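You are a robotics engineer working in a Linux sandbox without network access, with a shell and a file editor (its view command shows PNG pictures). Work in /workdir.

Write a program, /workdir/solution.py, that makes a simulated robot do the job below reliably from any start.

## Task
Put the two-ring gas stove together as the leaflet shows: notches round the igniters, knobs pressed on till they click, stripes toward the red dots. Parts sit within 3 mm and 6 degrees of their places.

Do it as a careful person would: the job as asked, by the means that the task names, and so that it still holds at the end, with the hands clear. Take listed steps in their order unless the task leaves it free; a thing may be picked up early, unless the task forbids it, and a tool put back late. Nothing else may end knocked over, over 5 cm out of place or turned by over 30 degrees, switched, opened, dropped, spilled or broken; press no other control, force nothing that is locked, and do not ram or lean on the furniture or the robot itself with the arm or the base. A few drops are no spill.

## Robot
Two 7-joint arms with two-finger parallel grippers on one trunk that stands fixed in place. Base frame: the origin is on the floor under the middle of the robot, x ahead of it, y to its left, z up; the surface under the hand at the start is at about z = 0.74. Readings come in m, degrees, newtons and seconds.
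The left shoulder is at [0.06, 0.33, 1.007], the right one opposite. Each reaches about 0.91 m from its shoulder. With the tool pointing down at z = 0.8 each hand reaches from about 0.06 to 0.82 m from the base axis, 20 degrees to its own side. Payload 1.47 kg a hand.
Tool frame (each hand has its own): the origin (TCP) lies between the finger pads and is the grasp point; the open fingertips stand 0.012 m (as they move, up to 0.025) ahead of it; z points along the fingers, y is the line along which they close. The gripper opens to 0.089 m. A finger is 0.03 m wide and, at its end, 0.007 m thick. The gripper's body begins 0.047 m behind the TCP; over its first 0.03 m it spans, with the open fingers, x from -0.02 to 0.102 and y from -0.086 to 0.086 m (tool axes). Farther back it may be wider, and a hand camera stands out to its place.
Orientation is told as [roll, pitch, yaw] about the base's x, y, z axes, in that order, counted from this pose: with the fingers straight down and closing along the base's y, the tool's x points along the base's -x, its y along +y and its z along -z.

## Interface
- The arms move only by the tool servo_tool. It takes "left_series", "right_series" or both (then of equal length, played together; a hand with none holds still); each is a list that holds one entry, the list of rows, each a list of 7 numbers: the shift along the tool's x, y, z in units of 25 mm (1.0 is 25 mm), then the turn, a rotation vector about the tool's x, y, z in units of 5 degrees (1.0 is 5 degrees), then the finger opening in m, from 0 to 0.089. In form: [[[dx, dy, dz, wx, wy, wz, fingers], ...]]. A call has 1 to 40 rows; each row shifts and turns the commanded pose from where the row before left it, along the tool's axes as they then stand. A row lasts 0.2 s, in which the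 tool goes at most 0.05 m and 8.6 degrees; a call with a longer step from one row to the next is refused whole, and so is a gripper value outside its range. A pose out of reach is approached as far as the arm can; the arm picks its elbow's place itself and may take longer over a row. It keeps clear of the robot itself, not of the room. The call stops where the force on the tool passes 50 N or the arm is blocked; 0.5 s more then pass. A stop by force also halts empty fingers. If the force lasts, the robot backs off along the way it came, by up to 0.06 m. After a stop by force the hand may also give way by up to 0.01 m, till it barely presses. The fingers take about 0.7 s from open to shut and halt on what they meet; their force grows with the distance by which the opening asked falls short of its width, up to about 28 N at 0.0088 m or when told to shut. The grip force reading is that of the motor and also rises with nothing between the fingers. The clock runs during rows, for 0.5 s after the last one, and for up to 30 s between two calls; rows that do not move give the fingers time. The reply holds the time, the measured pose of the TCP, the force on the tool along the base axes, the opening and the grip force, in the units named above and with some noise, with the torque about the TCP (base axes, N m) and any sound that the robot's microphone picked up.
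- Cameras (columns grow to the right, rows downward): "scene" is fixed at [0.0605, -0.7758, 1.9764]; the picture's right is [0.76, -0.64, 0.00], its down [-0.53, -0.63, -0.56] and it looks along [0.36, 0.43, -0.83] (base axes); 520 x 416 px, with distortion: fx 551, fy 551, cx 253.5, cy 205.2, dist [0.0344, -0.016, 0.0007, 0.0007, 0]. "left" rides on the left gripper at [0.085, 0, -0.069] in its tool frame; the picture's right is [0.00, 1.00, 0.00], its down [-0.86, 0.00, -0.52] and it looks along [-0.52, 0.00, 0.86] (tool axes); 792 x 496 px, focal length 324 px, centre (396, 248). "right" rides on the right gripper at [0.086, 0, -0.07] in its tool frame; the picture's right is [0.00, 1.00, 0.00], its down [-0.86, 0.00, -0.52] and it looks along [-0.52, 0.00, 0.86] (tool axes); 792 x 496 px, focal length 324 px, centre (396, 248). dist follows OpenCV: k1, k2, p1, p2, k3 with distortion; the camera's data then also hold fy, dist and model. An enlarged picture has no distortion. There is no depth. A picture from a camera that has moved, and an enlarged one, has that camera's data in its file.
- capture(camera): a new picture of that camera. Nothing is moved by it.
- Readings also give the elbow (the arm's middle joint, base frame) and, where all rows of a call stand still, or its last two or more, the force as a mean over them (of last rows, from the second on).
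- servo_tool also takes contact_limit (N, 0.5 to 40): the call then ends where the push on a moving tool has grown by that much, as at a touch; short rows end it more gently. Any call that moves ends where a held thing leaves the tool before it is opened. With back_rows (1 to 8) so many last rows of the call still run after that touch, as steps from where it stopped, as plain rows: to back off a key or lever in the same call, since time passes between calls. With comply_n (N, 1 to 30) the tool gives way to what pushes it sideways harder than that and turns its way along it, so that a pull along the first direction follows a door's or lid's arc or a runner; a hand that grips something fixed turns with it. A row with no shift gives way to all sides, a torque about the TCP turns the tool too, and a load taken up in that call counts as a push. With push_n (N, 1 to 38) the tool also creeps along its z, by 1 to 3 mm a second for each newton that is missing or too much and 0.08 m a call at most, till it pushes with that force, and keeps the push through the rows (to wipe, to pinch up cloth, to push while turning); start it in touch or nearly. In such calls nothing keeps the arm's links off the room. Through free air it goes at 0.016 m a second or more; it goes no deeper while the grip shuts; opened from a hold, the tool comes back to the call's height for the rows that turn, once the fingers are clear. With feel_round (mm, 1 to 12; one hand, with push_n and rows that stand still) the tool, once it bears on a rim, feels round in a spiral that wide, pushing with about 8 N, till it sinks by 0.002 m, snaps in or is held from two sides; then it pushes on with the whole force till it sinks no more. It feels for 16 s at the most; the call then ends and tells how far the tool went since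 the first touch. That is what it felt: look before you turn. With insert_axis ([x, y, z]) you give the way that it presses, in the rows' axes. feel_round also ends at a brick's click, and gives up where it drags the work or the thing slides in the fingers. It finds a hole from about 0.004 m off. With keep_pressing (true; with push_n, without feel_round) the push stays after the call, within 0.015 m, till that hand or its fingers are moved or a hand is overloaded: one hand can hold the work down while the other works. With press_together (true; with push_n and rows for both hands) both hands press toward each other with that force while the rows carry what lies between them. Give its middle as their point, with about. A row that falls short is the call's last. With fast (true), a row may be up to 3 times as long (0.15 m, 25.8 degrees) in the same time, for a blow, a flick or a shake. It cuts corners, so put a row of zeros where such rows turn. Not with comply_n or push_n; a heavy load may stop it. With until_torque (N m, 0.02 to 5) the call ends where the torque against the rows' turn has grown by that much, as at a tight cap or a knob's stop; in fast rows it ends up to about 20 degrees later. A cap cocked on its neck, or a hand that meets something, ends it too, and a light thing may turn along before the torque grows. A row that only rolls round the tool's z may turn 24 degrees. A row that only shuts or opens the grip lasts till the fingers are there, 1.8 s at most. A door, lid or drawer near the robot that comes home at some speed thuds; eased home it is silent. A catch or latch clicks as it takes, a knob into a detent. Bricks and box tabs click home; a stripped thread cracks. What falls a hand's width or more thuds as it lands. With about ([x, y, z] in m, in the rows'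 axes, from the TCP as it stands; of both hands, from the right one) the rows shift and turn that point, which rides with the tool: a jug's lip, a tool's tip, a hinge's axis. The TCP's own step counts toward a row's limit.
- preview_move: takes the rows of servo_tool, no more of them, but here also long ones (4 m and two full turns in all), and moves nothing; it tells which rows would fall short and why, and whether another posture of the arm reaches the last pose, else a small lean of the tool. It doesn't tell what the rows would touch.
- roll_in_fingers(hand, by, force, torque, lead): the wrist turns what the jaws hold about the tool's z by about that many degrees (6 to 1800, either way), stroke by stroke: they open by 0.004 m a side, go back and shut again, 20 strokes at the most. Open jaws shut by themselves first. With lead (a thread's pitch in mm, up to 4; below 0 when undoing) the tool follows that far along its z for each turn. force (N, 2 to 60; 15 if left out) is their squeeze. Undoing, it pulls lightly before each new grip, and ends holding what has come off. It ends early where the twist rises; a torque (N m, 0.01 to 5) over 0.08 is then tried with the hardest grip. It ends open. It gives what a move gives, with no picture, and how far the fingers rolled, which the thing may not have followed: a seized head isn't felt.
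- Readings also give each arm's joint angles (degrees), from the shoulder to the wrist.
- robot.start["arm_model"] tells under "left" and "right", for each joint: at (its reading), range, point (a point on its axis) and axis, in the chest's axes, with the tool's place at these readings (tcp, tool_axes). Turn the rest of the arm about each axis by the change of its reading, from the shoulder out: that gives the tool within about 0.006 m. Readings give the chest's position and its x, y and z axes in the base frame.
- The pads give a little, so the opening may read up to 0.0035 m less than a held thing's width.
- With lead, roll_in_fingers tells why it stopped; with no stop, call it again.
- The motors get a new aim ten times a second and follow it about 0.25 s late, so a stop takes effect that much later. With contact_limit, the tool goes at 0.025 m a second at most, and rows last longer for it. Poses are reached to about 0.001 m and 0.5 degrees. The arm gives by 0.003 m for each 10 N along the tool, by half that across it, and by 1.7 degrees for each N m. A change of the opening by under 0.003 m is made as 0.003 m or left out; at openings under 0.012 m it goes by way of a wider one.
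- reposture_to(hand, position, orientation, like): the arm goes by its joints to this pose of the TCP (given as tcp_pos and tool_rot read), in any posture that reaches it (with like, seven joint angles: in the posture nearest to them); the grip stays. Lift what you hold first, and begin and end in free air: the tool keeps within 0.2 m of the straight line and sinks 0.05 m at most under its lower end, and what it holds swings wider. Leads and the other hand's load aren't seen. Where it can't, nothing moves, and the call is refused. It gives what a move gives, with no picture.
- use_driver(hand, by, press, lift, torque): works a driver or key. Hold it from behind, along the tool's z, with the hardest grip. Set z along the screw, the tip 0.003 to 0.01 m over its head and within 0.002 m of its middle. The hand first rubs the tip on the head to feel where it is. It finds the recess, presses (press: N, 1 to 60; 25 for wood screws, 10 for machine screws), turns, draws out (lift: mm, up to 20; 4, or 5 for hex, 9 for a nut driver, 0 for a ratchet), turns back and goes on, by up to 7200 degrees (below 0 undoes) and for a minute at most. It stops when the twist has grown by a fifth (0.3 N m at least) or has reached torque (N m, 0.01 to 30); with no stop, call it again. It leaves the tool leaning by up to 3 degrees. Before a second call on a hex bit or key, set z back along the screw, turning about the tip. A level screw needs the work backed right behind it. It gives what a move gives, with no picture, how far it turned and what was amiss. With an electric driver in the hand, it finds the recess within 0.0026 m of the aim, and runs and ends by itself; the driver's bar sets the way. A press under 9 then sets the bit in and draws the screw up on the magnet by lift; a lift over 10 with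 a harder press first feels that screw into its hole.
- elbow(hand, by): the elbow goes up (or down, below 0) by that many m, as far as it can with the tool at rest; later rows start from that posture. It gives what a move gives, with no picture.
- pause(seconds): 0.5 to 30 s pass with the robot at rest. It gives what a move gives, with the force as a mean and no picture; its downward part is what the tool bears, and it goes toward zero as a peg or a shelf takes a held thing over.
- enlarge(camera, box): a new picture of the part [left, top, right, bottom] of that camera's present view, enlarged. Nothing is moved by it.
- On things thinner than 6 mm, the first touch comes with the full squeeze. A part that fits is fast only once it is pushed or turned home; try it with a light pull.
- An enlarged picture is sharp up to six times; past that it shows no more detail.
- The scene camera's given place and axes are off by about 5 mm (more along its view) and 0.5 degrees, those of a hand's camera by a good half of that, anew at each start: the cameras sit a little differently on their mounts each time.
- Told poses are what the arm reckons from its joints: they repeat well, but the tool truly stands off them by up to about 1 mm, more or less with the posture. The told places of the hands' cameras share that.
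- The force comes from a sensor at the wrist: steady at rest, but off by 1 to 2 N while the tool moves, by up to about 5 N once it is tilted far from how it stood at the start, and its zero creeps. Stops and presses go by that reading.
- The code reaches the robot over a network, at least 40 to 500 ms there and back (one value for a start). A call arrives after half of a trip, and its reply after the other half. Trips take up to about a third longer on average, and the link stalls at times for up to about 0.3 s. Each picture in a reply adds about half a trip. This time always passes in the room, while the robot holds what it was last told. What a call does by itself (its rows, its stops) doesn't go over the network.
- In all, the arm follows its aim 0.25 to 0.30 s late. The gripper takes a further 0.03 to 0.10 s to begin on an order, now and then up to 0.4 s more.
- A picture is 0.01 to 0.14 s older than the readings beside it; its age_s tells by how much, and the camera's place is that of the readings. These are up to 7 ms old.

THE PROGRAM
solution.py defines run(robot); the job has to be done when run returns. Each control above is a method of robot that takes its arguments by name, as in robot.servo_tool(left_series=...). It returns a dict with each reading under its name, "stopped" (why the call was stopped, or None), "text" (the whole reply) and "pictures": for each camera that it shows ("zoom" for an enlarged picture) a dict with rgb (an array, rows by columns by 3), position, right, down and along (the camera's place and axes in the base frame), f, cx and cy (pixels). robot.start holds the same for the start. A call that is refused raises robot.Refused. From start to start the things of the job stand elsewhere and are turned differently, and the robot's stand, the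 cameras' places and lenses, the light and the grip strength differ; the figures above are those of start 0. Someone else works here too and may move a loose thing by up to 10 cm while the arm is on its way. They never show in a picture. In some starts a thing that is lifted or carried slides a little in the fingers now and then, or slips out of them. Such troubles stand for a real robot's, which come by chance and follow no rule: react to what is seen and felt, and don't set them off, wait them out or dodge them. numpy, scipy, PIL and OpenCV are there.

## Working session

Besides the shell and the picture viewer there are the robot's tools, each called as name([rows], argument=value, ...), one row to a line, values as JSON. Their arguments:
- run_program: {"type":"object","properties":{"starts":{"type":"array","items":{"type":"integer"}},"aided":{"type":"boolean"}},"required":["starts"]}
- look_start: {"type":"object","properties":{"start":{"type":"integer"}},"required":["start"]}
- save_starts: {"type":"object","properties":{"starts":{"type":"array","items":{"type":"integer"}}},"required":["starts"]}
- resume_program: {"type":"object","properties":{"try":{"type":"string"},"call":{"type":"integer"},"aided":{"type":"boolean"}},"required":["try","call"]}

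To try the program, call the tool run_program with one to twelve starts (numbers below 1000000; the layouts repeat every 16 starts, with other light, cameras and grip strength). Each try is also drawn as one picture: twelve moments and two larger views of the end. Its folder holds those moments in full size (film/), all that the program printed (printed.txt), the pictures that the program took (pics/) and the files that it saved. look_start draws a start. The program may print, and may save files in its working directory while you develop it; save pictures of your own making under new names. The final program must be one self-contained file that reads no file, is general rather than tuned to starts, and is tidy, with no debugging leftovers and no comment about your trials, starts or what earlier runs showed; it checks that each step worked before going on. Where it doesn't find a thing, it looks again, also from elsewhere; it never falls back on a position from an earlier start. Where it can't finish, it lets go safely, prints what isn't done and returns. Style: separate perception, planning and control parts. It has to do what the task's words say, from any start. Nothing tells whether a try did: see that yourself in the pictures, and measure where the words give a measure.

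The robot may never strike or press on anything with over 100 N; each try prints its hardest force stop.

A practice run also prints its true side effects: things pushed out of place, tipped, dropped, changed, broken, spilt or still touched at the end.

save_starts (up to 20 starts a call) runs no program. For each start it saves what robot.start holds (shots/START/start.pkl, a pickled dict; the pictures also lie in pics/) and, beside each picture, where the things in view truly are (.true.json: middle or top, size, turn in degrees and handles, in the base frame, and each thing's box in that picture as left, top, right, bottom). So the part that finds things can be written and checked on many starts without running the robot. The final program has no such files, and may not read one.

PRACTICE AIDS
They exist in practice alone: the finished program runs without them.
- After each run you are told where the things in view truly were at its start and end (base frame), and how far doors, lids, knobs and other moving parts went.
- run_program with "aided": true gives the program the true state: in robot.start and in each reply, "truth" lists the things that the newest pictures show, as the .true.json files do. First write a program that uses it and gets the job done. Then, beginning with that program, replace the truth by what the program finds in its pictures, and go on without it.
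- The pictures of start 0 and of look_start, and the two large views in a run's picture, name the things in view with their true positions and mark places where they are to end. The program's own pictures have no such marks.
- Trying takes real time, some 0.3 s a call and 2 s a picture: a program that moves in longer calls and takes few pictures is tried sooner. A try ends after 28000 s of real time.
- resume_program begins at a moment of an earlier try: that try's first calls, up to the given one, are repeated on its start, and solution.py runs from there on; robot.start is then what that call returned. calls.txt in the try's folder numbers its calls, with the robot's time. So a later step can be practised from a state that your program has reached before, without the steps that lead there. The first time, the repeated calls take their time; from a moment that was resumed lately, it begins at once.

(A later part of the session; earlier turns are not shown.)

```bash
cd /workdir && wc -l src/*.py && cat src/a_geometry.py src/b_shapes.py
```

```text
  104 src/a_geometry.py
  211 src/b_shapes.py
  539 src/c_perception.py
  318 src/d_planning.py
  170 src/e_control.py
  288 src/f_job.py
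 1630 total
"""Put a two-ring gas stove together, in the order of its leaflet.

Parts of this file: geometry, shapes of the things, perception, planning, control, and the job.
Poses are 4x4 matrices in the base frame; lengths are in m and angles in degrees, except in the
tables of shapes, which are in mm.
"""
import itertools
import math
from dataclasses import dataclass, field, replace
from functools import cached_property, lru_cache

import cv2
import numpy as np
from scipy.optimize import least_squares
from scipy.spatial.transform import Rotation

MM = 0.001


class Setback(Exception):
    """A step didn't work; it can be tried again after a new look."""


# ======================================================================================
# Geometry
# ======================================================================================

def frame(position=(0, 0, 0), rotation=np.eye(3)):
    pose = np.eye(4)
    pose[:3, :3], pose[:3, 3] = rotation, position
    return pose


def turn(axis, degrees):
    return frame(rotation=Rotation.from_euler(axis, degrees, degrees=True).as_matrix())


def inverse(pose):
    return frame(-pose[:3, :3].T @ pose[:3, 3], pose[:3, :3].T)


def carried(pose, points):
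    return np.asarray(points) @ pose[:3, :3].T + pose[:3, 3]


def moved(pose, by):
    return frame(by) @ pose


def raised(pose, by):
    return moved(pose, (0, 0, by))


def level(position, yaw=0.0):
    return frame(position) @ turn("z", yaw)


def yaw_of(pose):
    return math.degrees(math.atan2(pose[1, 0] - pose[0, 1], pose[0, 0] + pose[1, 1]))


def tilt_of(pose):
    return math.degrees(math.acos(min(1.0, pose[2, 2])))


def bearing(vector):
    return math.degrees(math.atan2(vector[1], vector[0]))


def wrapped(degrees, period=360.0):
    return (degrees + period / 2) % period - period / 2


def apart(a, b):
    """Distance between two poses, seen from above."""
    return float(np.linalg.norm(a[:2, 3] - b[:2, 3]))


def rotation_between(a, b):
    """Rotation vector, in degrees and in a's axes, that turns pose a into pose b."""
    return Rotation.from_matrix(a[:3, :3].T @ b[:3, :3]).as_rotvec(degrees=True)


def is_near(a, b, distance, degrees):
    return math.dist(a[:3, 3], b[:3, 3]) < distance and np.linalg.norm(rotation_between(a, b)) < degrees


def circle(radius, count):
    angles = np.linspace(0, 2 * np.pi, count, endpoint=False)
    return radius * np.c_[np.cos(angles), np.sin(angles), np.zeros(count)]


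def halfway(a, b):
    return level((a[:3, 3] + b[:3, 3]) / 2, yaw_of(a) + wrapped(yaw_of(b) - yaw_of(a)) / 2)


FINGERS_DOWN = frame(rotation=np.diag([-1.0, 1.0, -1.0]))


def tool_pose(position, yaw, pitch=0.0):
    """The tool pointing down, then pitched about its closing line (camera side up) and yawed."""
    return level(position, yaw) @ turn("y", pitch) @ FINGERS_DOWN


# ======================================================================================
# Shapes: edges to look for, and solids that hide things and must not be hit
# ======================================================================================

class Shape:
    """circles: (r, z[, x, y]); lines: (from, to); tubes: (inner r, outer r, z0, z1[, x, y]);
    boxes: (low corner, high corner). All in mm. Lines are the marks that show the yaw."""

    def __init__(self, circles=(), lines=(), tubes=(), boxes=(), spacing=2.5, line_spacing=2.5):
        points, tangents = [np.zeros((0, 3))], [np.zeros((0, 3))]
        for radius, z, x, y in ((*entry, 0, 0)[:4] for entry in circles):
            outward = circle(1, max(16, int(2 * np.pi * radius / spacing)))
            points.append(radius * outward + (x, y, z))
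            tangents.append(np.cross((0, 0, 1), outward))
        round_count = sum(map(len, points))
        for start, end in np.array(lines, float).reshape(-1, 2, 3):
            length = np.linalg.norm(end - start)
            count = max(2, int(length / line_spacing))
            points.append(start + np.outer((np.arange(count) + 0.5) / count, end - start))
            tangents.append(np.tile((end - start) / length, (count, 1)))
        self.points, self.tangents = np.vstack(points) * MM, np.vstack(tangents)
        self.is_mark = np.arange(len(self.points)) >= round_count
        self.tubes = np.array([(*tube, 0, 0)[:6] for tube in tubes], float).reshape(-1, 6) * MM
        self.boxes = np.array(boxes, float).reshape(-1, 2, 3) * MM

    @cached_property
    def probes(self):
        """The points that are tested against other solids."""
        return np.vstack([self.points, *(list(itertools.product(*box.T)) for box in self.boxes)])

    @cached_property
    def middle(self):
        return (self.probes.min(0) + self.probes.max(0)) / 2

    @cached_property
    def radius(self):
        return float(np.linalg.norm(self.probes - self.middle, axis=1).max())

    def distance(self, points):
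        """Distance from points, in the shape's frame, to the nearest solid; below 0 inside."""
        nearest = np.full(points.shape[:-1], np.inf)
        gaps = [np.maximum(low - points, points - high) for low, high in self.boxes]
        for inner, outer, z0, z1, x, y in self.tubes:
            r, z = np.hypot(points[..., 0] - x, points[..., 1] - y), points[..., 2]
            radial = np.maximum(r - outer, inner - r) if inner else r - outer
            gaps.append(np.stack([radial, np.maximum(z0 - z, z - z1)], -1))
        for gap in gaps:
            outside = np.linalg.norm(np.maximum(gap, 0), axis=-1)
            nearest = np.minimum(nearest, outside + np.minimum(gap.max(-1), 0))
        return nearest

    def hides(self, points, eye, skin):
        """Which points the solids, grown by skin, hide from the eye (all in the shape's frame)."""
        rays = eye - points
        rays[np.abs(rays) < 1e-9] = 1e-9
        first = 1.2 * MM / np.linalg.norm(rays, axis=1)
        hidden = np.zeros(len(points), bool)
        for low, high in self.boxes:
            a, b = (low - skin - points) / rays, (high + skin - points) / rays
            hidden |= np.maximum(np.minimum(a, b).max(1), first) < np.minimum(np.maximum(a, b).min(1), 1)
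        for inner, outer, z0, z1, x, y in self.tubes:
            a, b = (z0 - skin - points[:, 2]) / rays[:, 2], (z1 + skin - points[:, 2]) / rays[:, 2]
            enter, leave = np.maximum(np.minimum(a, b), first), np.minimum(np.maximum(a, b), 1)
            start, way = points[:, :2] - (x, y), rays[:, :2]
            closest = np.clip(-(start * way).sum(1) / (way * way).sum(1), enter, leave)
            radii = np.array([np.linalg.norm(start + way * t[:, None], axis=1) for t in (enter, leave, closest)])
            hidden |= (enter < leave) & (radii.min(0) < outer + skin) & (radii.max(0) > inner - skin)
        return hidden


def outline(x0, x1, y0, y1, z):
    corners = [(x0, y0, z), (x1, y0, z), (x1, y1, z), (x0, y1, z)]
    return list(zip(corners, corners[1:] + corners[:1]))


def quartered(pairs):
    """Pairs of points, repeated in the four quarter turns about z."""
    turns = [turn("z", 90 * i)[:3, :3] for i in range(4)]
    return [np.array(pair) @ rotation.T for pair in pairs for rotation in turns]


def dish_shape():
    return Shape(circles=[(58, 13), (55.85, 13), (31.9, 2), (53, 2)], spacing=4,
                 tubes=[(55.85, 58, 3, 13), (31.9, 55.85, 0, 2)])


def head_shape(radius, spigot, bore, notch):
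    rim = radius - 0.7
    shape = Shape(circles=[(radius, 0.4), (radius - 0.25, 12), (spigot - 0.1, 12), (spigot - 0.1, 16.7), (bore, 17)],
                  lines=[((notch, -3.5, 12), (notch, 3.5, 12))]
                  + [((notch, y, 12), (rim, y, 12)) for y in (-3.5, 3.5)], line_spacing=0.5,
                  tubes=[(bore, radius, 0, 12), (bore, spigot, 12, 17)])
    keep = shape.is_mark | (shape.points[:, 0] < notch * MM) | (np.abs(shape.points[:, 1]) > 4 * MM)
    shape.points, shape.tangents, shape.is_mark = shape.points[keep], shape.tangents[keep], shape.is_mark[keep]
    return shape


def ring_shape(radius, bore):
    return Shape(circles=[(radius, 11), (radius, 0), (bore + 1, 11), (bore, 10), (bore, 1)], spacing=2,
                 tubes=[(bore, radius, 0, 11)])


def lid_shape(radius):
    return Shape(circles=[(radius, 0), (radius, 6.8)], spacing=1.5, tubes=[(0, radius, 0, 6.8)])


def support_shape():
    arm = [((32, y, z), (66, y, z)) for y in (-1.9, 1.9) for z in (38, 46)]
    post = [((x, y, 9), (x, y, top)) for y in (-1.9, 1.9) for x, top in ((60, 38), (66, 46))]
    prongs = quartered([((32, -1.9, 38), (66, 1.9, 46)), ((60, -1.9, 8), (66, 1.9, 38))])
    return Shape(circles=[(63.9, 0), (63.9, 8), (60.1, 8), (60.1, 0)], lines=quartered(arm + post), spacing=5,
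                 line_spacing=4, tubes=[(60.1, 63.9, 0, 8)], boxes=[(p.min(0), p.max(0)) for p in prongs])


def knob_shape():
    foot = [((-14, y, 13), (14, y, 13)) for y in (-5.5, 5.5)]
    return Shape(circles=[(16.9, 0), (16.9, 12.5)], spacing=1.5, line_spacing=1.5,
                 lines=outline(2, 15, -1.5, 1.5, 26) + outline(-15.7, 15.7, -5.2, 5.2, 25.3) + foot,
                 tubes=[(0, 16.9, 0, 12.6)], boxes=[((-15.7, -5.2, 12.6), (15.7, 5.2, 25.3))])


def seat_shape(spigot, igniter):
    """A burner's seat on the stove; the igniter stands on its -x side."""
    return Shape(circles=[(30.9, 0), (30.9, 2), (29.3, 3.5), (spigot, 3.5), (spigot, 12), (spigot - 0.6, 12.5),
                          (spigot - 4, 12.2), (2.2, 18, -igniter, 0)],
                 tubes=[(0, 30.9, 0, 2), (0, 29.3, 2, 3.5), (spigot - 4, spigot, 3.5, 12.2),
                        (0, 2.2, 3.5, 18.5, -igniter, 0)])


# The stove's frame: on its top, midway between the red dots; x to the back, y to the large burner.
BURNER_Y = {"large": 93.0, "small": -93.0}
SEAT_X, STEM_X = 96.5, -25.2
STOVE_HEIGHT = 56.5
ROUGH_TABLE_HEIGHT = 0.74
DOTS = np.array([(0, y, 0) for y in BURNER_Y.values()]) * MM
STOVE = Shape(circles=[(r, z, x, y) for y in BURNER_Y.values()
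                       for r, z, x in ((30.9, 2, SEAT_X), (9, 2, STEM_X), (4, 0, 0))],
              lines=outline(-55, 201, -188, 188, -1), line_spacing=12,
              boxes=[((-57, -190, -STOVE_HEIGHT), (203, 190, 0)), ((203, -140, -45), (218, -110, -15))])
SEATS = {"large": seat_shape(12, 26.7), "small": seat_shape(8, 21.2)}
STEM = Shape(circles=[(9, 0), (9, 2), (3, 2), (3, 13.2), (2.1, 14.4), (4, 0, -STEM_X, 0)], spacing=1,
             tubes=[(0, 9, 0, 2), (0, 3, 2, 13.4)])
BOARD = Shape(lines=outline(-165, 165, -122.5, 122.5, 8.8), line_spacing=4, boxes=[((-165, -122.5, 0), (165, 122.5, 8.8))])
BOARD_HEIGHT = 8.8 * MM
TABLE = Shape(boxes=[((0, -2000, -40), (2000, 2000, 0))])
WALL = Shape(boxes=[((-10, -2000, 0), (500, 2000, 2500))])
# The leaflet leans back on a stand; its frame is at the middle of its front foot.
LEAFLET = Shape(lines=[((-6, y, 0), (90, y, 270)) for y in (-216, 216)] + [((90, -216, 270), (90, 216, 270))],
                line_spacing=10, boxes=[((16 * i - 6, -216, 44 * i), (193, 216, 44 * i + 50)) for i in range(6)])


@dataclass(frozen=True, eq=False)
class Kind:
    """A kind of part. period: the turn after which it looks the same (0 if round); seat: the height of its
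    foot over the stove's top once it is in place; sink: how far it goes down into or over what takes it."""
    name: str
    shape: Shape
    finish: str
    period: float
    seat: float
    sink: float
    usual_match: float


DISH = Kind("drip dish", dish_shape(), "metal", 0, 0, 4 * MM, 0.7)
HEADS = {"large": Kind("large burner head", head_shape(28.8, 15.9, 12.7, 23.6), "metal", 360, 3.5 * MM, 15 * MM, 0.55),
         "small": Kind("small burner head", head_shape(23.4, 11.9, 8.7, 17.7), "metal", 360, 3.5 * MM, 15 * MM, 0.55)}
RINGS = {"large": Kind("large flame ring", ring_shape(23.55, 16.6), "brass", 0, 15.5 * MM, 5 * MM, 0.67),
         "small": Kind("small flame ring", ring_shape(18, 12.6), "brass", 0, 15.5 * MM, 5 * MM, 0.67)}
LIDS = {"large": Kind("large burner lid", lid_shape(27.7), "enamel", 0, 22.3 * MM, 5 * MM, 0.72),
        "small": Kind("small burner lid", lid_shape(22.28), "enamel", 0, 22.3 * MM, 5 * MM, 0.72)}
SUPPORT = Kind("pan support", support_shape(), "enamel", 90, 0, 13 * MM, 0.54)
KNOB = Kind("knob", knob_shape(), "plastic", 360, 2.5 * MM, 12 * MM, 0.52)


@dataclass(eq=False)
class Body:
    """A shape at a pose."""
    shape: Shape
    pose: np.ndarray

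    def distance(self, points):
        return self.shape.distance(carried(inverse(self.pose), points))


# The hand, in its tool frame.
OPEN = 0.089


def finger_tip(width):
    """How far the fingertips stand ahead of the TCP; the fingers swing on 55 mm links."""
    return math.sqrt(0.055 ** 2 - (width / 2 - 0.009) ** 2) - 0.030


def finger_boxes(width):
    gap, tip = width / 2 / MM, finger_tip(width) / MM
    finger = [((-15, gap, tip - 45), (15, gap + 7, tip)), ((-9, gap + 7, tip - 50), (9, gap + 14, tip - 8)),
              ((-18, gap, -47), (18, gap + 36, tip - 42))]
    return finger + [((low[0], -high[1], low[2]), (high[0], -low[1], high[2])) for low, high in finger]


@lru_cache
def hand_shape(width):
    """Fingers, links, camera, body and wrist; all but the fingers with some room to spare."""
    span = max(width / 2 / MM + 46, 62)
    boxes = [((-24, -span, -85), (24, span, -44)), ((50, -28, -150), (112, 28, -43)),
             ((-65, -65, -150), (60, 65, -80))]
    return Shape(circles=[(120, -200), (120, -320)], spacing=25, boxes=finger_boxes(width) + boxes,
                 tubes=[(0, 65, -200, -150), (0, 120, -320, -200)])
```

```bash
cd /workdir && cat src/c_perception.py
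```

```text
# ======================================================================================
# Perception
# ======================================================================================

def sampled(image, pixels):
    """The image's values at a 2-D array of pixel positions; zero outside."""
    return cv2.remap(image, pixels.astype(np.float32), None, cv2.INTER_LINEAR)


class View:
    """A picture, the pose of its camera (x right, y down, z along) and the bodies known to be in the way."""

    def __init__(self, picture, pose, blockers=()):
        self.picture, self.pose, self.blockers = picture, pose, list(blockers)
        self.rgb, self.f = picture["rgb"], picture["f"]
        self.centre = np.array([picture["cx"], picture["cy"]]) - 0.5
        self.size = np.array(self.rgb.shape[1::-1], float)
        self._spread = {}

    def placed(self, pose):
        return View(self.picture, pose, self.blockers)

    def project(self, points):
        local = (points - self.pose[:3, 3]) @ self.pose[:3, :3]
        depth = np.maximum(local[..., 2], 1e-3)
        return self.centre + self.f * local[..., :2] / depth[..., None], depth

    def on_plane(self, pixels, height):
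        """Where the pixels' rays meet the level plane at that height."""
        flat = (np.asarray(pixels) - self.centre) / self.f
        rays = flat @ self.pose[:3, :2].T + self.pose[:3, 2]
        return self.pose[:3, 3] + rays * (height - self.pose[2, 3]) / np.minimum(rays[..., 2:], -1e-3)

    def sees(self, points, margin=1.5 * MM, others=()):
        pixels, depth = self.project(points)
        border = (margin * self.f / depth)[:, None]
        seen = ((pixels > border) & (pixels < self.size - 1 - border)).all(1)
        for body in (*self.blockers, *others):
            back = inverse(body.pose)
            skin = margin if body in self.blockers else -0.25 * MM
            seen &= ~body.shape.hides(carried(back, points), carried(back, self.pose[:3, 3]), skin)
        return seen

    def colours(self, points):
        return sampled(self.rgb, self.project(points)[0][None])[0].astype(float)

    @cached_property
    def white(self):
        return np.percentile(self.rgb[::4, ::4].mean(2), 80)

    @cached_property
    def edges(self):
        """Thin edges as 2-vectors with twice the gradient's angle; a distinct edge has length 1."""
        image = cv2.GaussianBlur(np.sqrt(self.rgb.astype(np.float32) + 6), (0, 0), 1.0)
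        gradient = cv2.Scharr(image, -1, 1, 0) + 1j * cv2.Scharr(image, -1, 0, 1)
        doubled = (gradient ** 2).sum(2)
        strength, angle = np.abs(doubled), np.angle(doubled) / 2
        across = np.dstack([np.cos(angle), np.sin(angle)])
        grid = np.dstack(np.meshgrid(*(np.arange(n, dtype=np.float32) for n in self.size)))
        ahead, behind, *flanks = (sampled(strength, grid + across * step) for step in (1, -1, 3, -3))
        sharpness = np.maximum(np.sqrt(strength) - np.sqrt(np.minimum(*flanks)), 0) ** 2
        faint = 6 * np.median(strength[strength > 0]) + 4
        thin = np.exp(2j * angle) * ((strength >= ahead) & (strength > behind)) * sharpness / (sharpness + faint)
        return np.dstack([thin.real, thin.imag]).astype(np.float32)

    def spread_edges(self, blur):
        """The edges, spread by about that many pixels."""
        sigma = 2 ** (max(0, round(2 * math.log2(blur))) / 2)
        if sigma not in self._spread:
            shrink = max(1, int(sigma / 2))
            small = cv2.resize(self.edges, None, fx=1 / shrink, fy=1 / shrink, interpolation=cv2.INTER_AREA)
            small = cv2.GaussianBlur(small, (0, 0), sigma / shrink) * (sigma * math.sqrt(2 * math.pi))
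            small /= (1 + np.linalg.norm(small, axis=2, keepdims=True) ** 4) ** 0.25
            self._spread[sigma] = cv2.resize(small, None, fx=shrink, fy=shrink, interpolation=cv2.INTER_LINEAR)
        return self._spread[sigma]

    def agreement(self, poses, points, tangents, blur):
        """For each pose, how well the edge points lie on edges of the picture: from about 0 to 1."""
        local = (inverse(self.pose) @ poses).astype(np.float32)
        rotation = local[:, :3, :3].transpose(0, 2, 1)
        places, ways = points.astype(np.float32) @ rotation + local[:, None, :3, 3], tangents.astype(np.float32) @ rotation
        depth = np.maximum(places[..., 2:], 1e-3)
        flat = places[..., :2] / depth
        u, v = np.moveaxis(ways[..., :2] - flat * ways[..., 2:], -1, 0)
        found = sampled(self.spread_edges(blur * self.f / float(depth.mean())), flat * self.f + self.centre)
        length = np.hypot(u, v) + 1e-6
        return -((found[..., 0] * (u * u - v * v) + found[..., 1] * 2 * u * v) / length).sum(1) / length.sum(1)


@dataclass(frozen=True)
class Doubt:
    """How far off a pose may be, in the body's own axes: sideways, up, in tilt and in yaw."""
    side: float
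    up: float
    tilt: float
    yaw: float

    def sigmas(self):
        return np.array([self.side, self.side, self.up, self.tilt, self.tilt, self.yaw]) + 1e-7


def varied(body, changes):
    """The body's pose with each change (shift, then rotation vector) made about its middle."""
    steps = np.tile(np.eye(4), (len(changes), 1, 1))
    steps[:, :3, :3] = Rotation.from_rotvec(changes[:, 3:], degrees=True).as_matrix()
    steps[:, :3, 3] = changes[:, :3] + body.shape.middle - steps[:, :3, :3] @ body.shape.middle
    return body.pose @ steps


class Matcher:
    """Scores poses near a body's by the edges that the views can see of it there."""

    def __init__(self, body, views, others=(), which=None):
        shape, self.sights = body.shape, []
        wanted = np.ones(len(shape.points), bool) if which is None else which
        for view in views:
            seen = wanted & view.sees(carried(body.pose, shape.points), others=(body, *others))
            if seen.sum() > max(7, 0.12 * wanted.sum()):
                self.sights.append((view, shape.points[seen], shape.tangents[seen]))

    def __call__(self, poses, blur):
        total = sum(len(points) for _, points, _ in self.sights)
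        return sum((view.agreement(poses, points, tangents, blur) * len(points) / total
                    for view, points, tangents in self.sights), np.zeros(len(poses)))


FINE = 0.35 * MM


def fitted(body, views, doubt, others=(), which=None, samples=120):
    """The pose near the body's at which its edges match the views best, and that match.
    The search is the cross-entropy method, from coarse to fine."""
    random, sigmas = np.random.default_rng(0), doubt.sigmas()
    mean, scatter = np.zeros(6), np.eye(6)
    reach = sigmas * np.array([1, 1, 1, *[math.radians(body.shape.radius)] * 3])
    coarse = max(0.45 * reach.max(), 2 * FINE)
    for blur in [*np.geomspace(coarse, FINE, 2 + int(math.log2(coarse / FINE))), FINE]:
        matcher = Matcher(Body(body.shape, varied(body, mean[None] * sigmas)[0]), views, others, which)
        scatter += np.diag(np.minimum(0.6 * blur / reach, 0.7) ** 2)
        for _ in range(4):
            tries = np.vstack([mean, random.multivariate_normal(mean, scatter, samples, method="cholesky")])
            scores = matcher(varied(body, tries * sigmas), blur) - 0.004 * (tries ** 2).sum(1)
            best = tries[np.argsort(-scores)[:samples // 7]]
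            scatter = 0.3 * scatter + 0.7 * (best - mean).T @ (best - mean) / len(best)
            mean = best.mean(0)
    pose = varied(body, mean[None] * sigmas)
    return pose[0], float(matcher(pose, FINE)[0])


# ---- the stove, and the cameras' places on their mounts

def red_dots(view):
    """Middles, in pixels, of the small solid red spots in a picture."""
    rgb = view.rgb.astype(np.float32)
    redness = (rgb[..., 0] - rgb[..., 1]) / (rgb[..., 0] + rgb[..., 1] + 20)
    red = (redness > 0.2) & (rgb[..., 2] > 0.72 * rgb[..., 1])
    _, _, boxes, middles = cv2.connectedComponentsWithStats(red.astype(np.uint8))
    dots = []
    for (x, y, width, height, area), middle in zip(boxes[1:], middles[1:]):
        patch = redness[max(y - 3, 0):y + height + 3, max(x - 3, 0):x + width + 3]
        if 8 < area < 900 and area > 0.5 * width * height and patch.shape == (height + 6, width + 6):
            ground = np.median(np.r_[patch[0], patch[-1], patch[:, 0], patch[:, -1]])
            cover = np.clip(((patch - ground) / (np.percentile(patch, 95) - ground + 1e-6) - 0.2) / 0.6, 0, 1)
            moments = cv2.moments(cover)
            if ground < 0.12 and moments["m00"] > 0:
                dots.append((x - 3 + moments["m10"] / moments["m00"], y - 3 + moments["m01"] / moments["m00"]))
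    return np.array(dots).reshape(-1, 2)


def find_stove(views):
    """The stove's pose, from a pair of red dots round which its outline shows; None if there is none."""
    best, best_score = None, 0.3
    for view in views:
        eye = view.pose[:3, 3]
        for pair in itertools.permutations(view.on_plane(red_dots(view), eye[2] - 1), 2):
            large, small = eye + (pair - eye) * math.dist(*DOTS) / max(math.dist(*pair), MM)
            if abs(large[2] - STOVE_HEIGHT * MM - ROUGH_TABLE_HEIGHT) < 0.06:
                pose = level((large + small) / 2, bearing(large - small) - 90)
                score = Matcher(Body(STOVE, pose), [view])(pose[None], 2 * MM)[0]
                if score > best_score:
                    best, best_score = pose, score
    return best


def calibrated(views, mount, stove):
    """The camera's true place on the hand and the stove's pose, from views of the red dots.
    Also the mean miss that is left."""
    sightings = []
    for view in views:
        found = red_dots(view)
        for dot, expected in zip(DOTS, view.project(carried(stove, DOTS))[0]):
            gaps = np.linalg.norm(found - expected, axis=1)
            if len(found) and gaps.min() < 30:
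                sightings.append((view, dot, found[gaps.argmin()]))

    def changed(values):
        shift = frame(values[:3] * MM, Rotation.from_rotvec(values[3:6], degrees=True).as_matrix())
        return shift, stove @ level(values[6:9] * MM, values[9])

    def misses(values):
        shift, pose = changed(values)
        gaps = []
        for view, dot, seen in sightings:
            pixel, depth = view.placed(view.pose @ shift).project(carried(pose, dot))
            gaps.extend((pixel - seen) * depth / view.f / MM)
        return np.r_[np.array(gaps) / 0.35, values[:3] / 2.5, values[3:6] / 0.25, values[6:] / 20]

    values = least_squares(misses, np.zeros(10), loss="soft_l1", f_scale=2).x
    shift, pose = changed(values)
    miss = 0.35 * MM * misses(values)[:-10].std() if len(sightings) >= 8 else np.inf
    return mount @ shift, pose, miss


# ---- what else is on and by the table

class TableMap:
    """The table seen from above, put together from several views: where bare wood shows, and how light it is."""

    CELL = 3 * MM

    def __init__(self, views, height):
        self.height = height
        self.xs, self.ys = np.arange(0.1, 1.3, self.CELL), np.arange(-0.9, 0.9, self.CELL)
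        self.grid = np.dstack(np.meshgrid(self.xs, self.ys, height + BOARD_HEIGHT / 2, indexing="ij"))
        woods, lights = [], []
        for view in views:
            rgb = cv2.GaussianBlur(view.rgb.astype(np.float32), (0, 0), 1)
            warmth = (rgb[..., 0] - rgb[..., 2]) / (rgb[..., 0] + rgb[..., 2] + 10)
            wood = np.clip((warmth - np.percentile(warmth, 90) + 0.27) / 0.18, 0, 1).astype(np.float32)
            light = rgb.mean(2) / np.median(rgb.mean(2)[wood > 0.9])
            pixels = view.project(self.grid)[0]
            seen = view.sees(self.grid.reshape(-1, 3), 4 * MM).reshape(pixels.shape[:2])
            woods.append(np.where(seen, sampled(wood, pixels), -1))
            lights.append(np.where(seen, sampled(light, pixels), -1))
        self.wood, self.light = np.max(woods, 0), np.max(lights, 0)
        rows, columns = (np.flatnonzero((self.wood > 0.8).sum(axis) * self.CELL > 0.2) for axis in (1, 0))
        self.front, self.sides = self.xs[rows[0]], self.ys[columns[[0, -1]]]

    def _best_match(self, pattern, yaws, taken):
        """Level pose at which a pattern of wood (+) and not wood (-) fits best, off the bodies taken."""
        steps = np.arange(-90, 91) * self.CELL / MM
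        x, y = np.meshgrid(steps, steps, indexing="ij")
        wood = np.where(self.wood < 0, 0, self.wood - 0.5).astype(np.float32)
        free = np.all([body.distance(self.grid) > 0.03 for body in taken], 0)
        free &= (self.ys > self.sides[0] + 0.1) & (self.ys < self.sides[1] - 0.1) & (self.xs > self.front + 0.1)[:, None]
        best, best_score = None, 0.2
        for yaw in yaws:
            cos, sin = math.cos(math.radians(yaw)), math.sin(math.radians(yaw))
            kernel = pattern(cos * x + sin * y, cos * y - sin * x).astype(np.float32)
            scores = cv2.filter2D(wood, -1, kernel * 2 / np.abs(kernel).sum(), borderType=cv2.BORDER_CONSTANT) * free
            row, column = np.unravel_index(scores.argmax(), scores.shape)
            if scores[row, column] > best_score:
                best, best_score = level((self.xs[row], self.ys[column], self.height), yaw), scores[row, column]
        return best

    def _find(self, shape, pattern, yaws, taken):
        pose = self._best_match(pattern, yaws, taken)
        if pose is None:
            return []
        return [Body(shape, self._best_match(pattern, yaw_of(pose) + np.arange(-3, 3.1, 0.5), taken))]

    def furnishings(self, stove):
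        """The drying boards and the leaflet."""
        def edge(outside):
            return np.clip(outside / 2, -1, 1) * (np.abs(outside) < 9)

        def board(x, y):
            return edge(np.maximum(np.abs(x) - 165, np.abs(y) - 122.5))

        def leaflet_foot(x, y):
            return edge(-x) * (np.abs(y) < 210) + 2 * edge((np.abs(y) - 210) / 2) * (np.abs(x - 15) < 15)

        found = []
        for _ in range(2):
            found += self._find(BOARD, board, np.arange(-90, 90, 4), [stove, *found])
        return found + self._find(LEAFLET, leaflet_foot, np.arange(-40, 41, 4), [stove, *found])

    def walls(self):
        """A wall at each side of the table beyond which it is light, as a wall is and the floor isn't."""
        found = []
        for side, outward in zip(self.sides, (-1, 1)):
            beyond = self.light[:, np.abs(self.ys - side - 0.045 * outward) < 0.03]
            if (beyond > 0).any() and np.median(beyond[beyond > 0]) > 0.6:
                found.append(Body(WALL, level((0, side, 0), 90 * outward)))
        return found


# ---- the parts

def has_finish(kind, pose, view):
    """Whether the part's face has a colour that its material can show, highlights included."""
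    inner, outer, _, top = kind.shape.tubes[0, :4]
    face = carried(pose, circle((inner + 3 * outer) / 4, 32) + (0, 0, top))
    face = face[view.sees(face)]
    if len(face) < 8:
        return False
    red, green, blue = np.median(view.colours(face), 0)
    light, warmth = (red + green + blue) / 3 / view.white, (red - blue) / (red + blue + 10)
    return {"metal": abs(warmth) < 0.15 and light > 0.33, "brass": warmth > 0.17 or (warmth > 0 and light > 0.9),
            "enamel": light < 0.72, "plastic": abs(warmth) < 0.2 and light < 1.15}[kind.finish]


def likely_places(kind, view, spots, fixed, count):
    """Level poses at those of the spots (a grid of points) where the part's circles show best."""
    shape = kind.shape
    rounds = np.flatnonzero(~shape.is_mark & ~shape.hides(shape.points, np.array([0, 0, 1.0]), -0.25 * MM))
    rounds = rounds[::max(1, len(rounds) // 36)]
    seen = view.sees(spots.reshape(-1, 3), 4 * MM).reshape(spots.shape[:2])
    poses = np.tile(np.eye(4), (seen.sum(), 1, 1))
    poses[:, :3, 3] = spots[seen]
    scores = np.zeros(seen.shape, np.float32)
    scores[seen] = np.concatenate([np.zeros(0)] + [
        view.agreement(poses[first:first + 8000], shape.points[rounds], shape.tangents[rounds], 1.8 * MM)
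        for first in range(0, len(poses), 8000)])
    peaks = (scores == cv2.dilate(scores, np.ones((7, 7)))) & (scores > 0.2)
    places = (frame(spot) for spot in spots[peaks][np.argsort(-scores[peaks])])
    fitting = (pose for pose in places if has_finish(kind, pose, view) and not overlaps(kind, pose, fixed))
    return list(itertools.islice(fitting, count))


def stripe_shows(pose, views):
    """How much lighter the knob's bar is along its stripe than along its other end."""
    stripe = np.c_[np.linspace(5, 13, 9), np.zeros(9), np.full(9, 26)] * MM
    both = carried(pose, np.vstack([stripe, stripe * (-1, 1, 1)]))
    greys = [view.colours(both).mean(1).reshape(2, -1).mean(1) for view in views if view.sees(both).all()]
    return sum(marked - plain for marked, plain in greys)


def best_yaws(kind, pose, views, others, count):
    """The pose, turned about its axis in the ways in which the part's marks show best."""
    turned = np.array([pose @ turn("z", yaw) for yaw in np.arange(0, kind.period, 3)])
    blur = max(0.7 * MM, 0.03 * kind.shape.radius)
    scores = np.concatenate([Matcher(Body(kind.shape, group[2]), views, others, kind.shape.is_mark)(group, blur)
                             for group in turned.reshape(-1, 5, 4, 4)])
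    peaks = np.flatnonzero((scores >= np.roll(scores, 1)) & (scores >= np.roll(scores, -1)))
    return turned[peaks[np.argsort(-scores[peaks])][:count]]


def measured(kind, pose, views, doubt, others=()):
    """A part's pose, from a guess with that doubt, and how well it matches the views (about 1 if well)."""
    shape, starts = kind.shape, [pose]
    if doubt.yaw > 20 and kind.period:
        pose = fitted(Body(shape, pose), views, replace(doubt, yaw=0), others, ~shape.is_mark)[0]
        starts = best_yaws(kind, pose, views, others, 3 if kind is KNOB else 1)
        doubt = replace(doubt, yaw=6) if kind is KNOB else Doubt(min(doubt.side, 2 * MM), doubt.up, doubt.tilt / 2, 3)
    doubt = doubt if kind.period else replace(doubt, yaw=0)
    pose, score = max((fitted(Body(shape, start), views, doubt, others) for start in starts), key=lambda fit: fit[1])
    if kind is KNOB and stripe_shows(pose, views) < 0:
        pose, score = fitted(Body(shape, pose @ turn("z", 180)), views, Doubt(MM, MM, 2, 2), others)
    return pose, score / kind.usual_match


def find_parts(kinds, views, spots, fixed, last_seen=()):
    """Poses for parts of these kinds, off the fixed bodies; None for one not found.
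    They are looked for at the spots, and where bodies of their shape were last seen."""
    fits, standing = [], [body for body in fixed if body.shape not in (TABLE, BOARD)]
    for kind in dict.fromkeys(kinds):
        guesses = [body.pose for body in last_seen if body.shape is kind.shape]
        for view in views:
            for pose in likely_places(kind, view, spots, fixed, kinds.count(kind) + 2):
                if all(apart(pose, other) > 0.012 for other in guesses):
                    guesses.append(pose)
        fits += [(kind, *measured(kind, pose, nearest_views(views, pose), Doubt(3 * MM, 3 * MM, 7, 180), standing))
                 for pose in guesses]
    found, taken = [None] * len(kinds), []
    for kind, pose, quality in sorted(fits, key=lambda fit: -fit[2]):
        slots = [index for index, wanted in enumerate(kinds) if wanted is kind and found[index] is None]
        rivals = taken + [body for body in fixed if body.shape is kind.shape]
        clash = overlaps(kind, pose, fixed + taken) or any(apart(pose, body.pose) < 0.02 for body in rivals)
        if slots and quality > 0.6 and not clash:
            found[slots[0]] = pose
            taken.append(Body(kind.shape, pose))
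    return found


def nearest_views(views, pose):
    """The two nearest of the views that show the middle of a part at that pose."""
    showing = [view for view in views if view.sees(carried(pose, circle(0.012, 8))).all()]
    return sorted(showing, key=lambda view: apart(view.pose, pose))[:2]


def overlaps(kind, pose, bodies):
    """Whether a part there would be well inside one of the bodies."""
    rounds = kind.shape.points[~kind.shape.is_mark]
    points = carried(raised(pose, 3 * MM), rounds[rounds[:, 2] > rounds[:, 2].mean()])
    return any((body.distance(points) < 0).mean() > 0.3 for body in bodies)


# ---- what is known

@dataclass(eq=False)
class Part:
    """One of the parts, the burner that it is for, where it was last seen, and how the work on it has gone."""
    kind: Kind
    burner: str
    pose: np.ndarray = None
    done: bool = False
    lost: bool = False
    tries: int = 0
    grips_tried: list = field(default_factory=list)

    def __str__(self):
        return self.kind.name if self.burner in self.kind.name else f"{self.kind.name} of the {self.burner} burner"

    @property
    def body(self):
        return Body(self.kind.shape, self.pose)


class Scene:
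    """The stove, what stands round it, and the parts in the leaflet's order."""

    def __init__(self):
        self.stove = self.table_map = self.table = None
        self.furnishings, self.walls = [], []
        steps = [dict.fromkeys(BURNER_Y, DISH), HEADS, RINGS, LIDS, dict.fromkeys(BURNER_Y, SUPPORT),
                 dict.fromkeys(BURNER_Y, KNOB)]
        self.parts = [Part(kind, burner) for step in steps for burner, kind in step.items()]

    def to_do(self):
        return [part for part in self.parts if not part.done]

    def map_table(self, stove, views):
        """Take the stove's pose, which the parts on it share, and find what stands round it."""
        for part in self.parts:
            if part.pose is not None and part.pose[2, 3] > self.stove[2, 3] - 0.01:
                part.pose = stove @ inverse(self.stove) @ part.pose
        self.stove, self.table_map = stove, TableMap(views, stove[2, 3] - STOVE_HEIGHT * MM)
        self.table = Body(TABLE, level((self.table_map.front, 0, self.table_map.height)))
        self.furnishings, self.walls = self.table_map.furnishings(Body(STOVE, stove)), self.table_map.walls()

    def find_loose_parts(self, views):
        """Find the parts that aren't in place yet. Of two alike, each burner gets the one on its side."""
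        loose = self.to_do()
        last_seen = [part.body for part in loose if part.pose is not None]
        poses = find_parts([part.kind for part in loose], views, self.spots(), self.bodies(*loose), last_seen)
        for part, pose in zip(loose, poses):
            part.pose, part.lost = pose, pose is None
        for a, b in itertools.combinations([part for part in loose if part.pose is not None], 2):
            if a.kind is b.kind and (a.pose - b.pose)[:2, 3] @ (self.place(a) - self.place(b))[:2, 3] < 0:
                a.pose, b.pose = b.pose, a.pose

    def refresh(self, view):
        """Check the loose parts that a view shows, and look nearby for any that has gone.
        Returns those that it doesn't show any more."""
        gone = []
        for part in self.to_do():
            if part.pose is not None and nearest_views([view], part.pose):
                if measured(part.kind, part.pose, [view], Doubt(2 * MM, 3 * MM, 5, 10))[1] < 0.75:
                    gone.append(part)
        for part in list(gone):
            pose = find_parts([part.kind], [view], self.spots(part.pose), self.bodies(*gone))[0]
            if pose is not None:
                part.pose = pose
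                gone.remove(part)
        return gone

    def confirms(self, view, part, place, tolerance):
        """Whether a close view shows the part at that place; if so, its pose is taken from the view."""
        others = self.near(Body(part.kind.shape, place), part)
        pose, match = measured(part.kind, place, [view], Doubt(tolerance / 3, 0.7 * MM, 0.5, 1.5), others)
        turned = wrapped(yaw_of(pose) - yaw_of(place), part.kind.period) if part.kind.period else 0
        if match < 0.65 or np.abs(pose - place)[:3, 3].max() > tolerance or abs(turned) > 4.5:
            return False
        part.pose = pose
        return True

    def settled(self, pose):
        """The pose, made level and put on the ground if it is nearly so."""
        height = self.ground(pose[:3, 3])
        if tilt_of(pose) < 3.5 and abs(pose[2, 3] - height) < 2.5 * MM:
            return level((*pose[:2, 3], (2 * height + pose[2, 3]) / 3), yaw_of(pose))
        return pose

    def place(self, part):
        """Where a part belongs: a head's notch to the front, a stripe to the back, prongs on the diagonals."""
        yaw = 180 if part.kind in HEADS.values() else 45 if part.kind is SUPPORT else 0
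        return self.fitting(part).pose @ level((0, 0, part.kind.seat), yaw)

    def fitting(self, part):
        return self.stem(part.burner) if part.kind is KNOB else self.seat(part.burner)

    def guide(self, part):
        """The part that centres this one in its place; None if the stove's own fitting does."""
        below = {RINGS[part.burner]: HEADS[part.burner], LIDS[part.burner]: RINGS[part.burner], SUPPORT: DISH}
        return next((other for other in self.parts
                     if other.kind is below.get(part.kind) and other.burner == part.burner), None)

    def sighted_place(self, part, place, look, held):
        """A part's place, corrected by where a view (look gives one of a body) shows what will centre it there."""
        guide = self.guide(part)
        body, height = (guide.body, guide.kind.seat) if guide else (self.fitting(part), 0.0)
        body = Body(body.shape, level((*body.pose[:2, 3], self.stove[2, 3] + height), yaw_of(body.pose)))
        pose, match = fitted(body, [look(body)], Doubt(2 * MM, 0.7 * MM, 0, 0), self.near(body, part) + [held])
        if match < 0.35:
            doubtful = guide or part
            doubtful.done, doubtful.lost = False, True
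            raise Setback("its place doesn't show where it was")
        return level(pose[:3, 3] + (0, 0, part.kind.seat - height), yaw_of(place))

    def seat(self, burner):
        return Body(SEATS[burner], self.stove @ frame((SEAT_X * MM, BURNER_Y[burner] * MM, 0)))

    def stem(self, burner):
        return Body(STEM, self.stove @ frame((STEM_X * MM, BURNER_Y[burner] * MM, 0)))

    def fixtures(self):
        if self.stove is None:
            return []
        fittings = [fitting(burner) for fitting in (self.seat, self.stem) for burner in BURNER_Y]
        return [self.table, Body(STOVE, self.stove), *fittings, *self.furnishings, *self.walls]

    def bodies(self, *without):
        return self.fixtures() + [part.body for part in self.parts if part.pose is not None and part not in without]

    def near(self, body, *without):
        """The parts and fittings that may hide some of a body."""
        return [other for other in self.bodies(*without) if len(other.shape.tubes)
                and other.shape is not body.shape and apart(other.pose, body.pose) < 0.12]

    def ground(self, points):
        """The height of the table, board or stove top under each point."""
        heights = np.full(points.shape[:-1], self.table_map.height)
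        tops = [(body, BOARD_HEIGHT) for body in self.furnishings if body.shape is BOARD] + [(Body(STOVE, self.stove), 0)]
        for body, top in tops:
            level_points = np.concatenate([points[..., :2], np.full_like(points[..., 2:], body.pose[2, 3] + top - MM)], -1)
            heights = np.where(body.distance(level_points) < 0, body.pose[2, 3] + top, heights)
        return heights

    def spots(self, around=None, reach=0.14):
        """A grid of points on which a part could lie: anywhere, or round a pose."""
        low, high = np.array([(self.table_map.front, self.table_map.sides[0]), (1.05, self.table_map.sides[1])])
        if around is not None:
            low, high = around[:2, 3] - reach, around[:2, 3] + reach
        grid = np.dstack(np.meshgrid(*(np.arange(a, b, 3 * MM) for a, b in zip(low, high)), 0.0, indexing="ij"))
        grid[..., 2] = self.ground(grid)
        return grid
```

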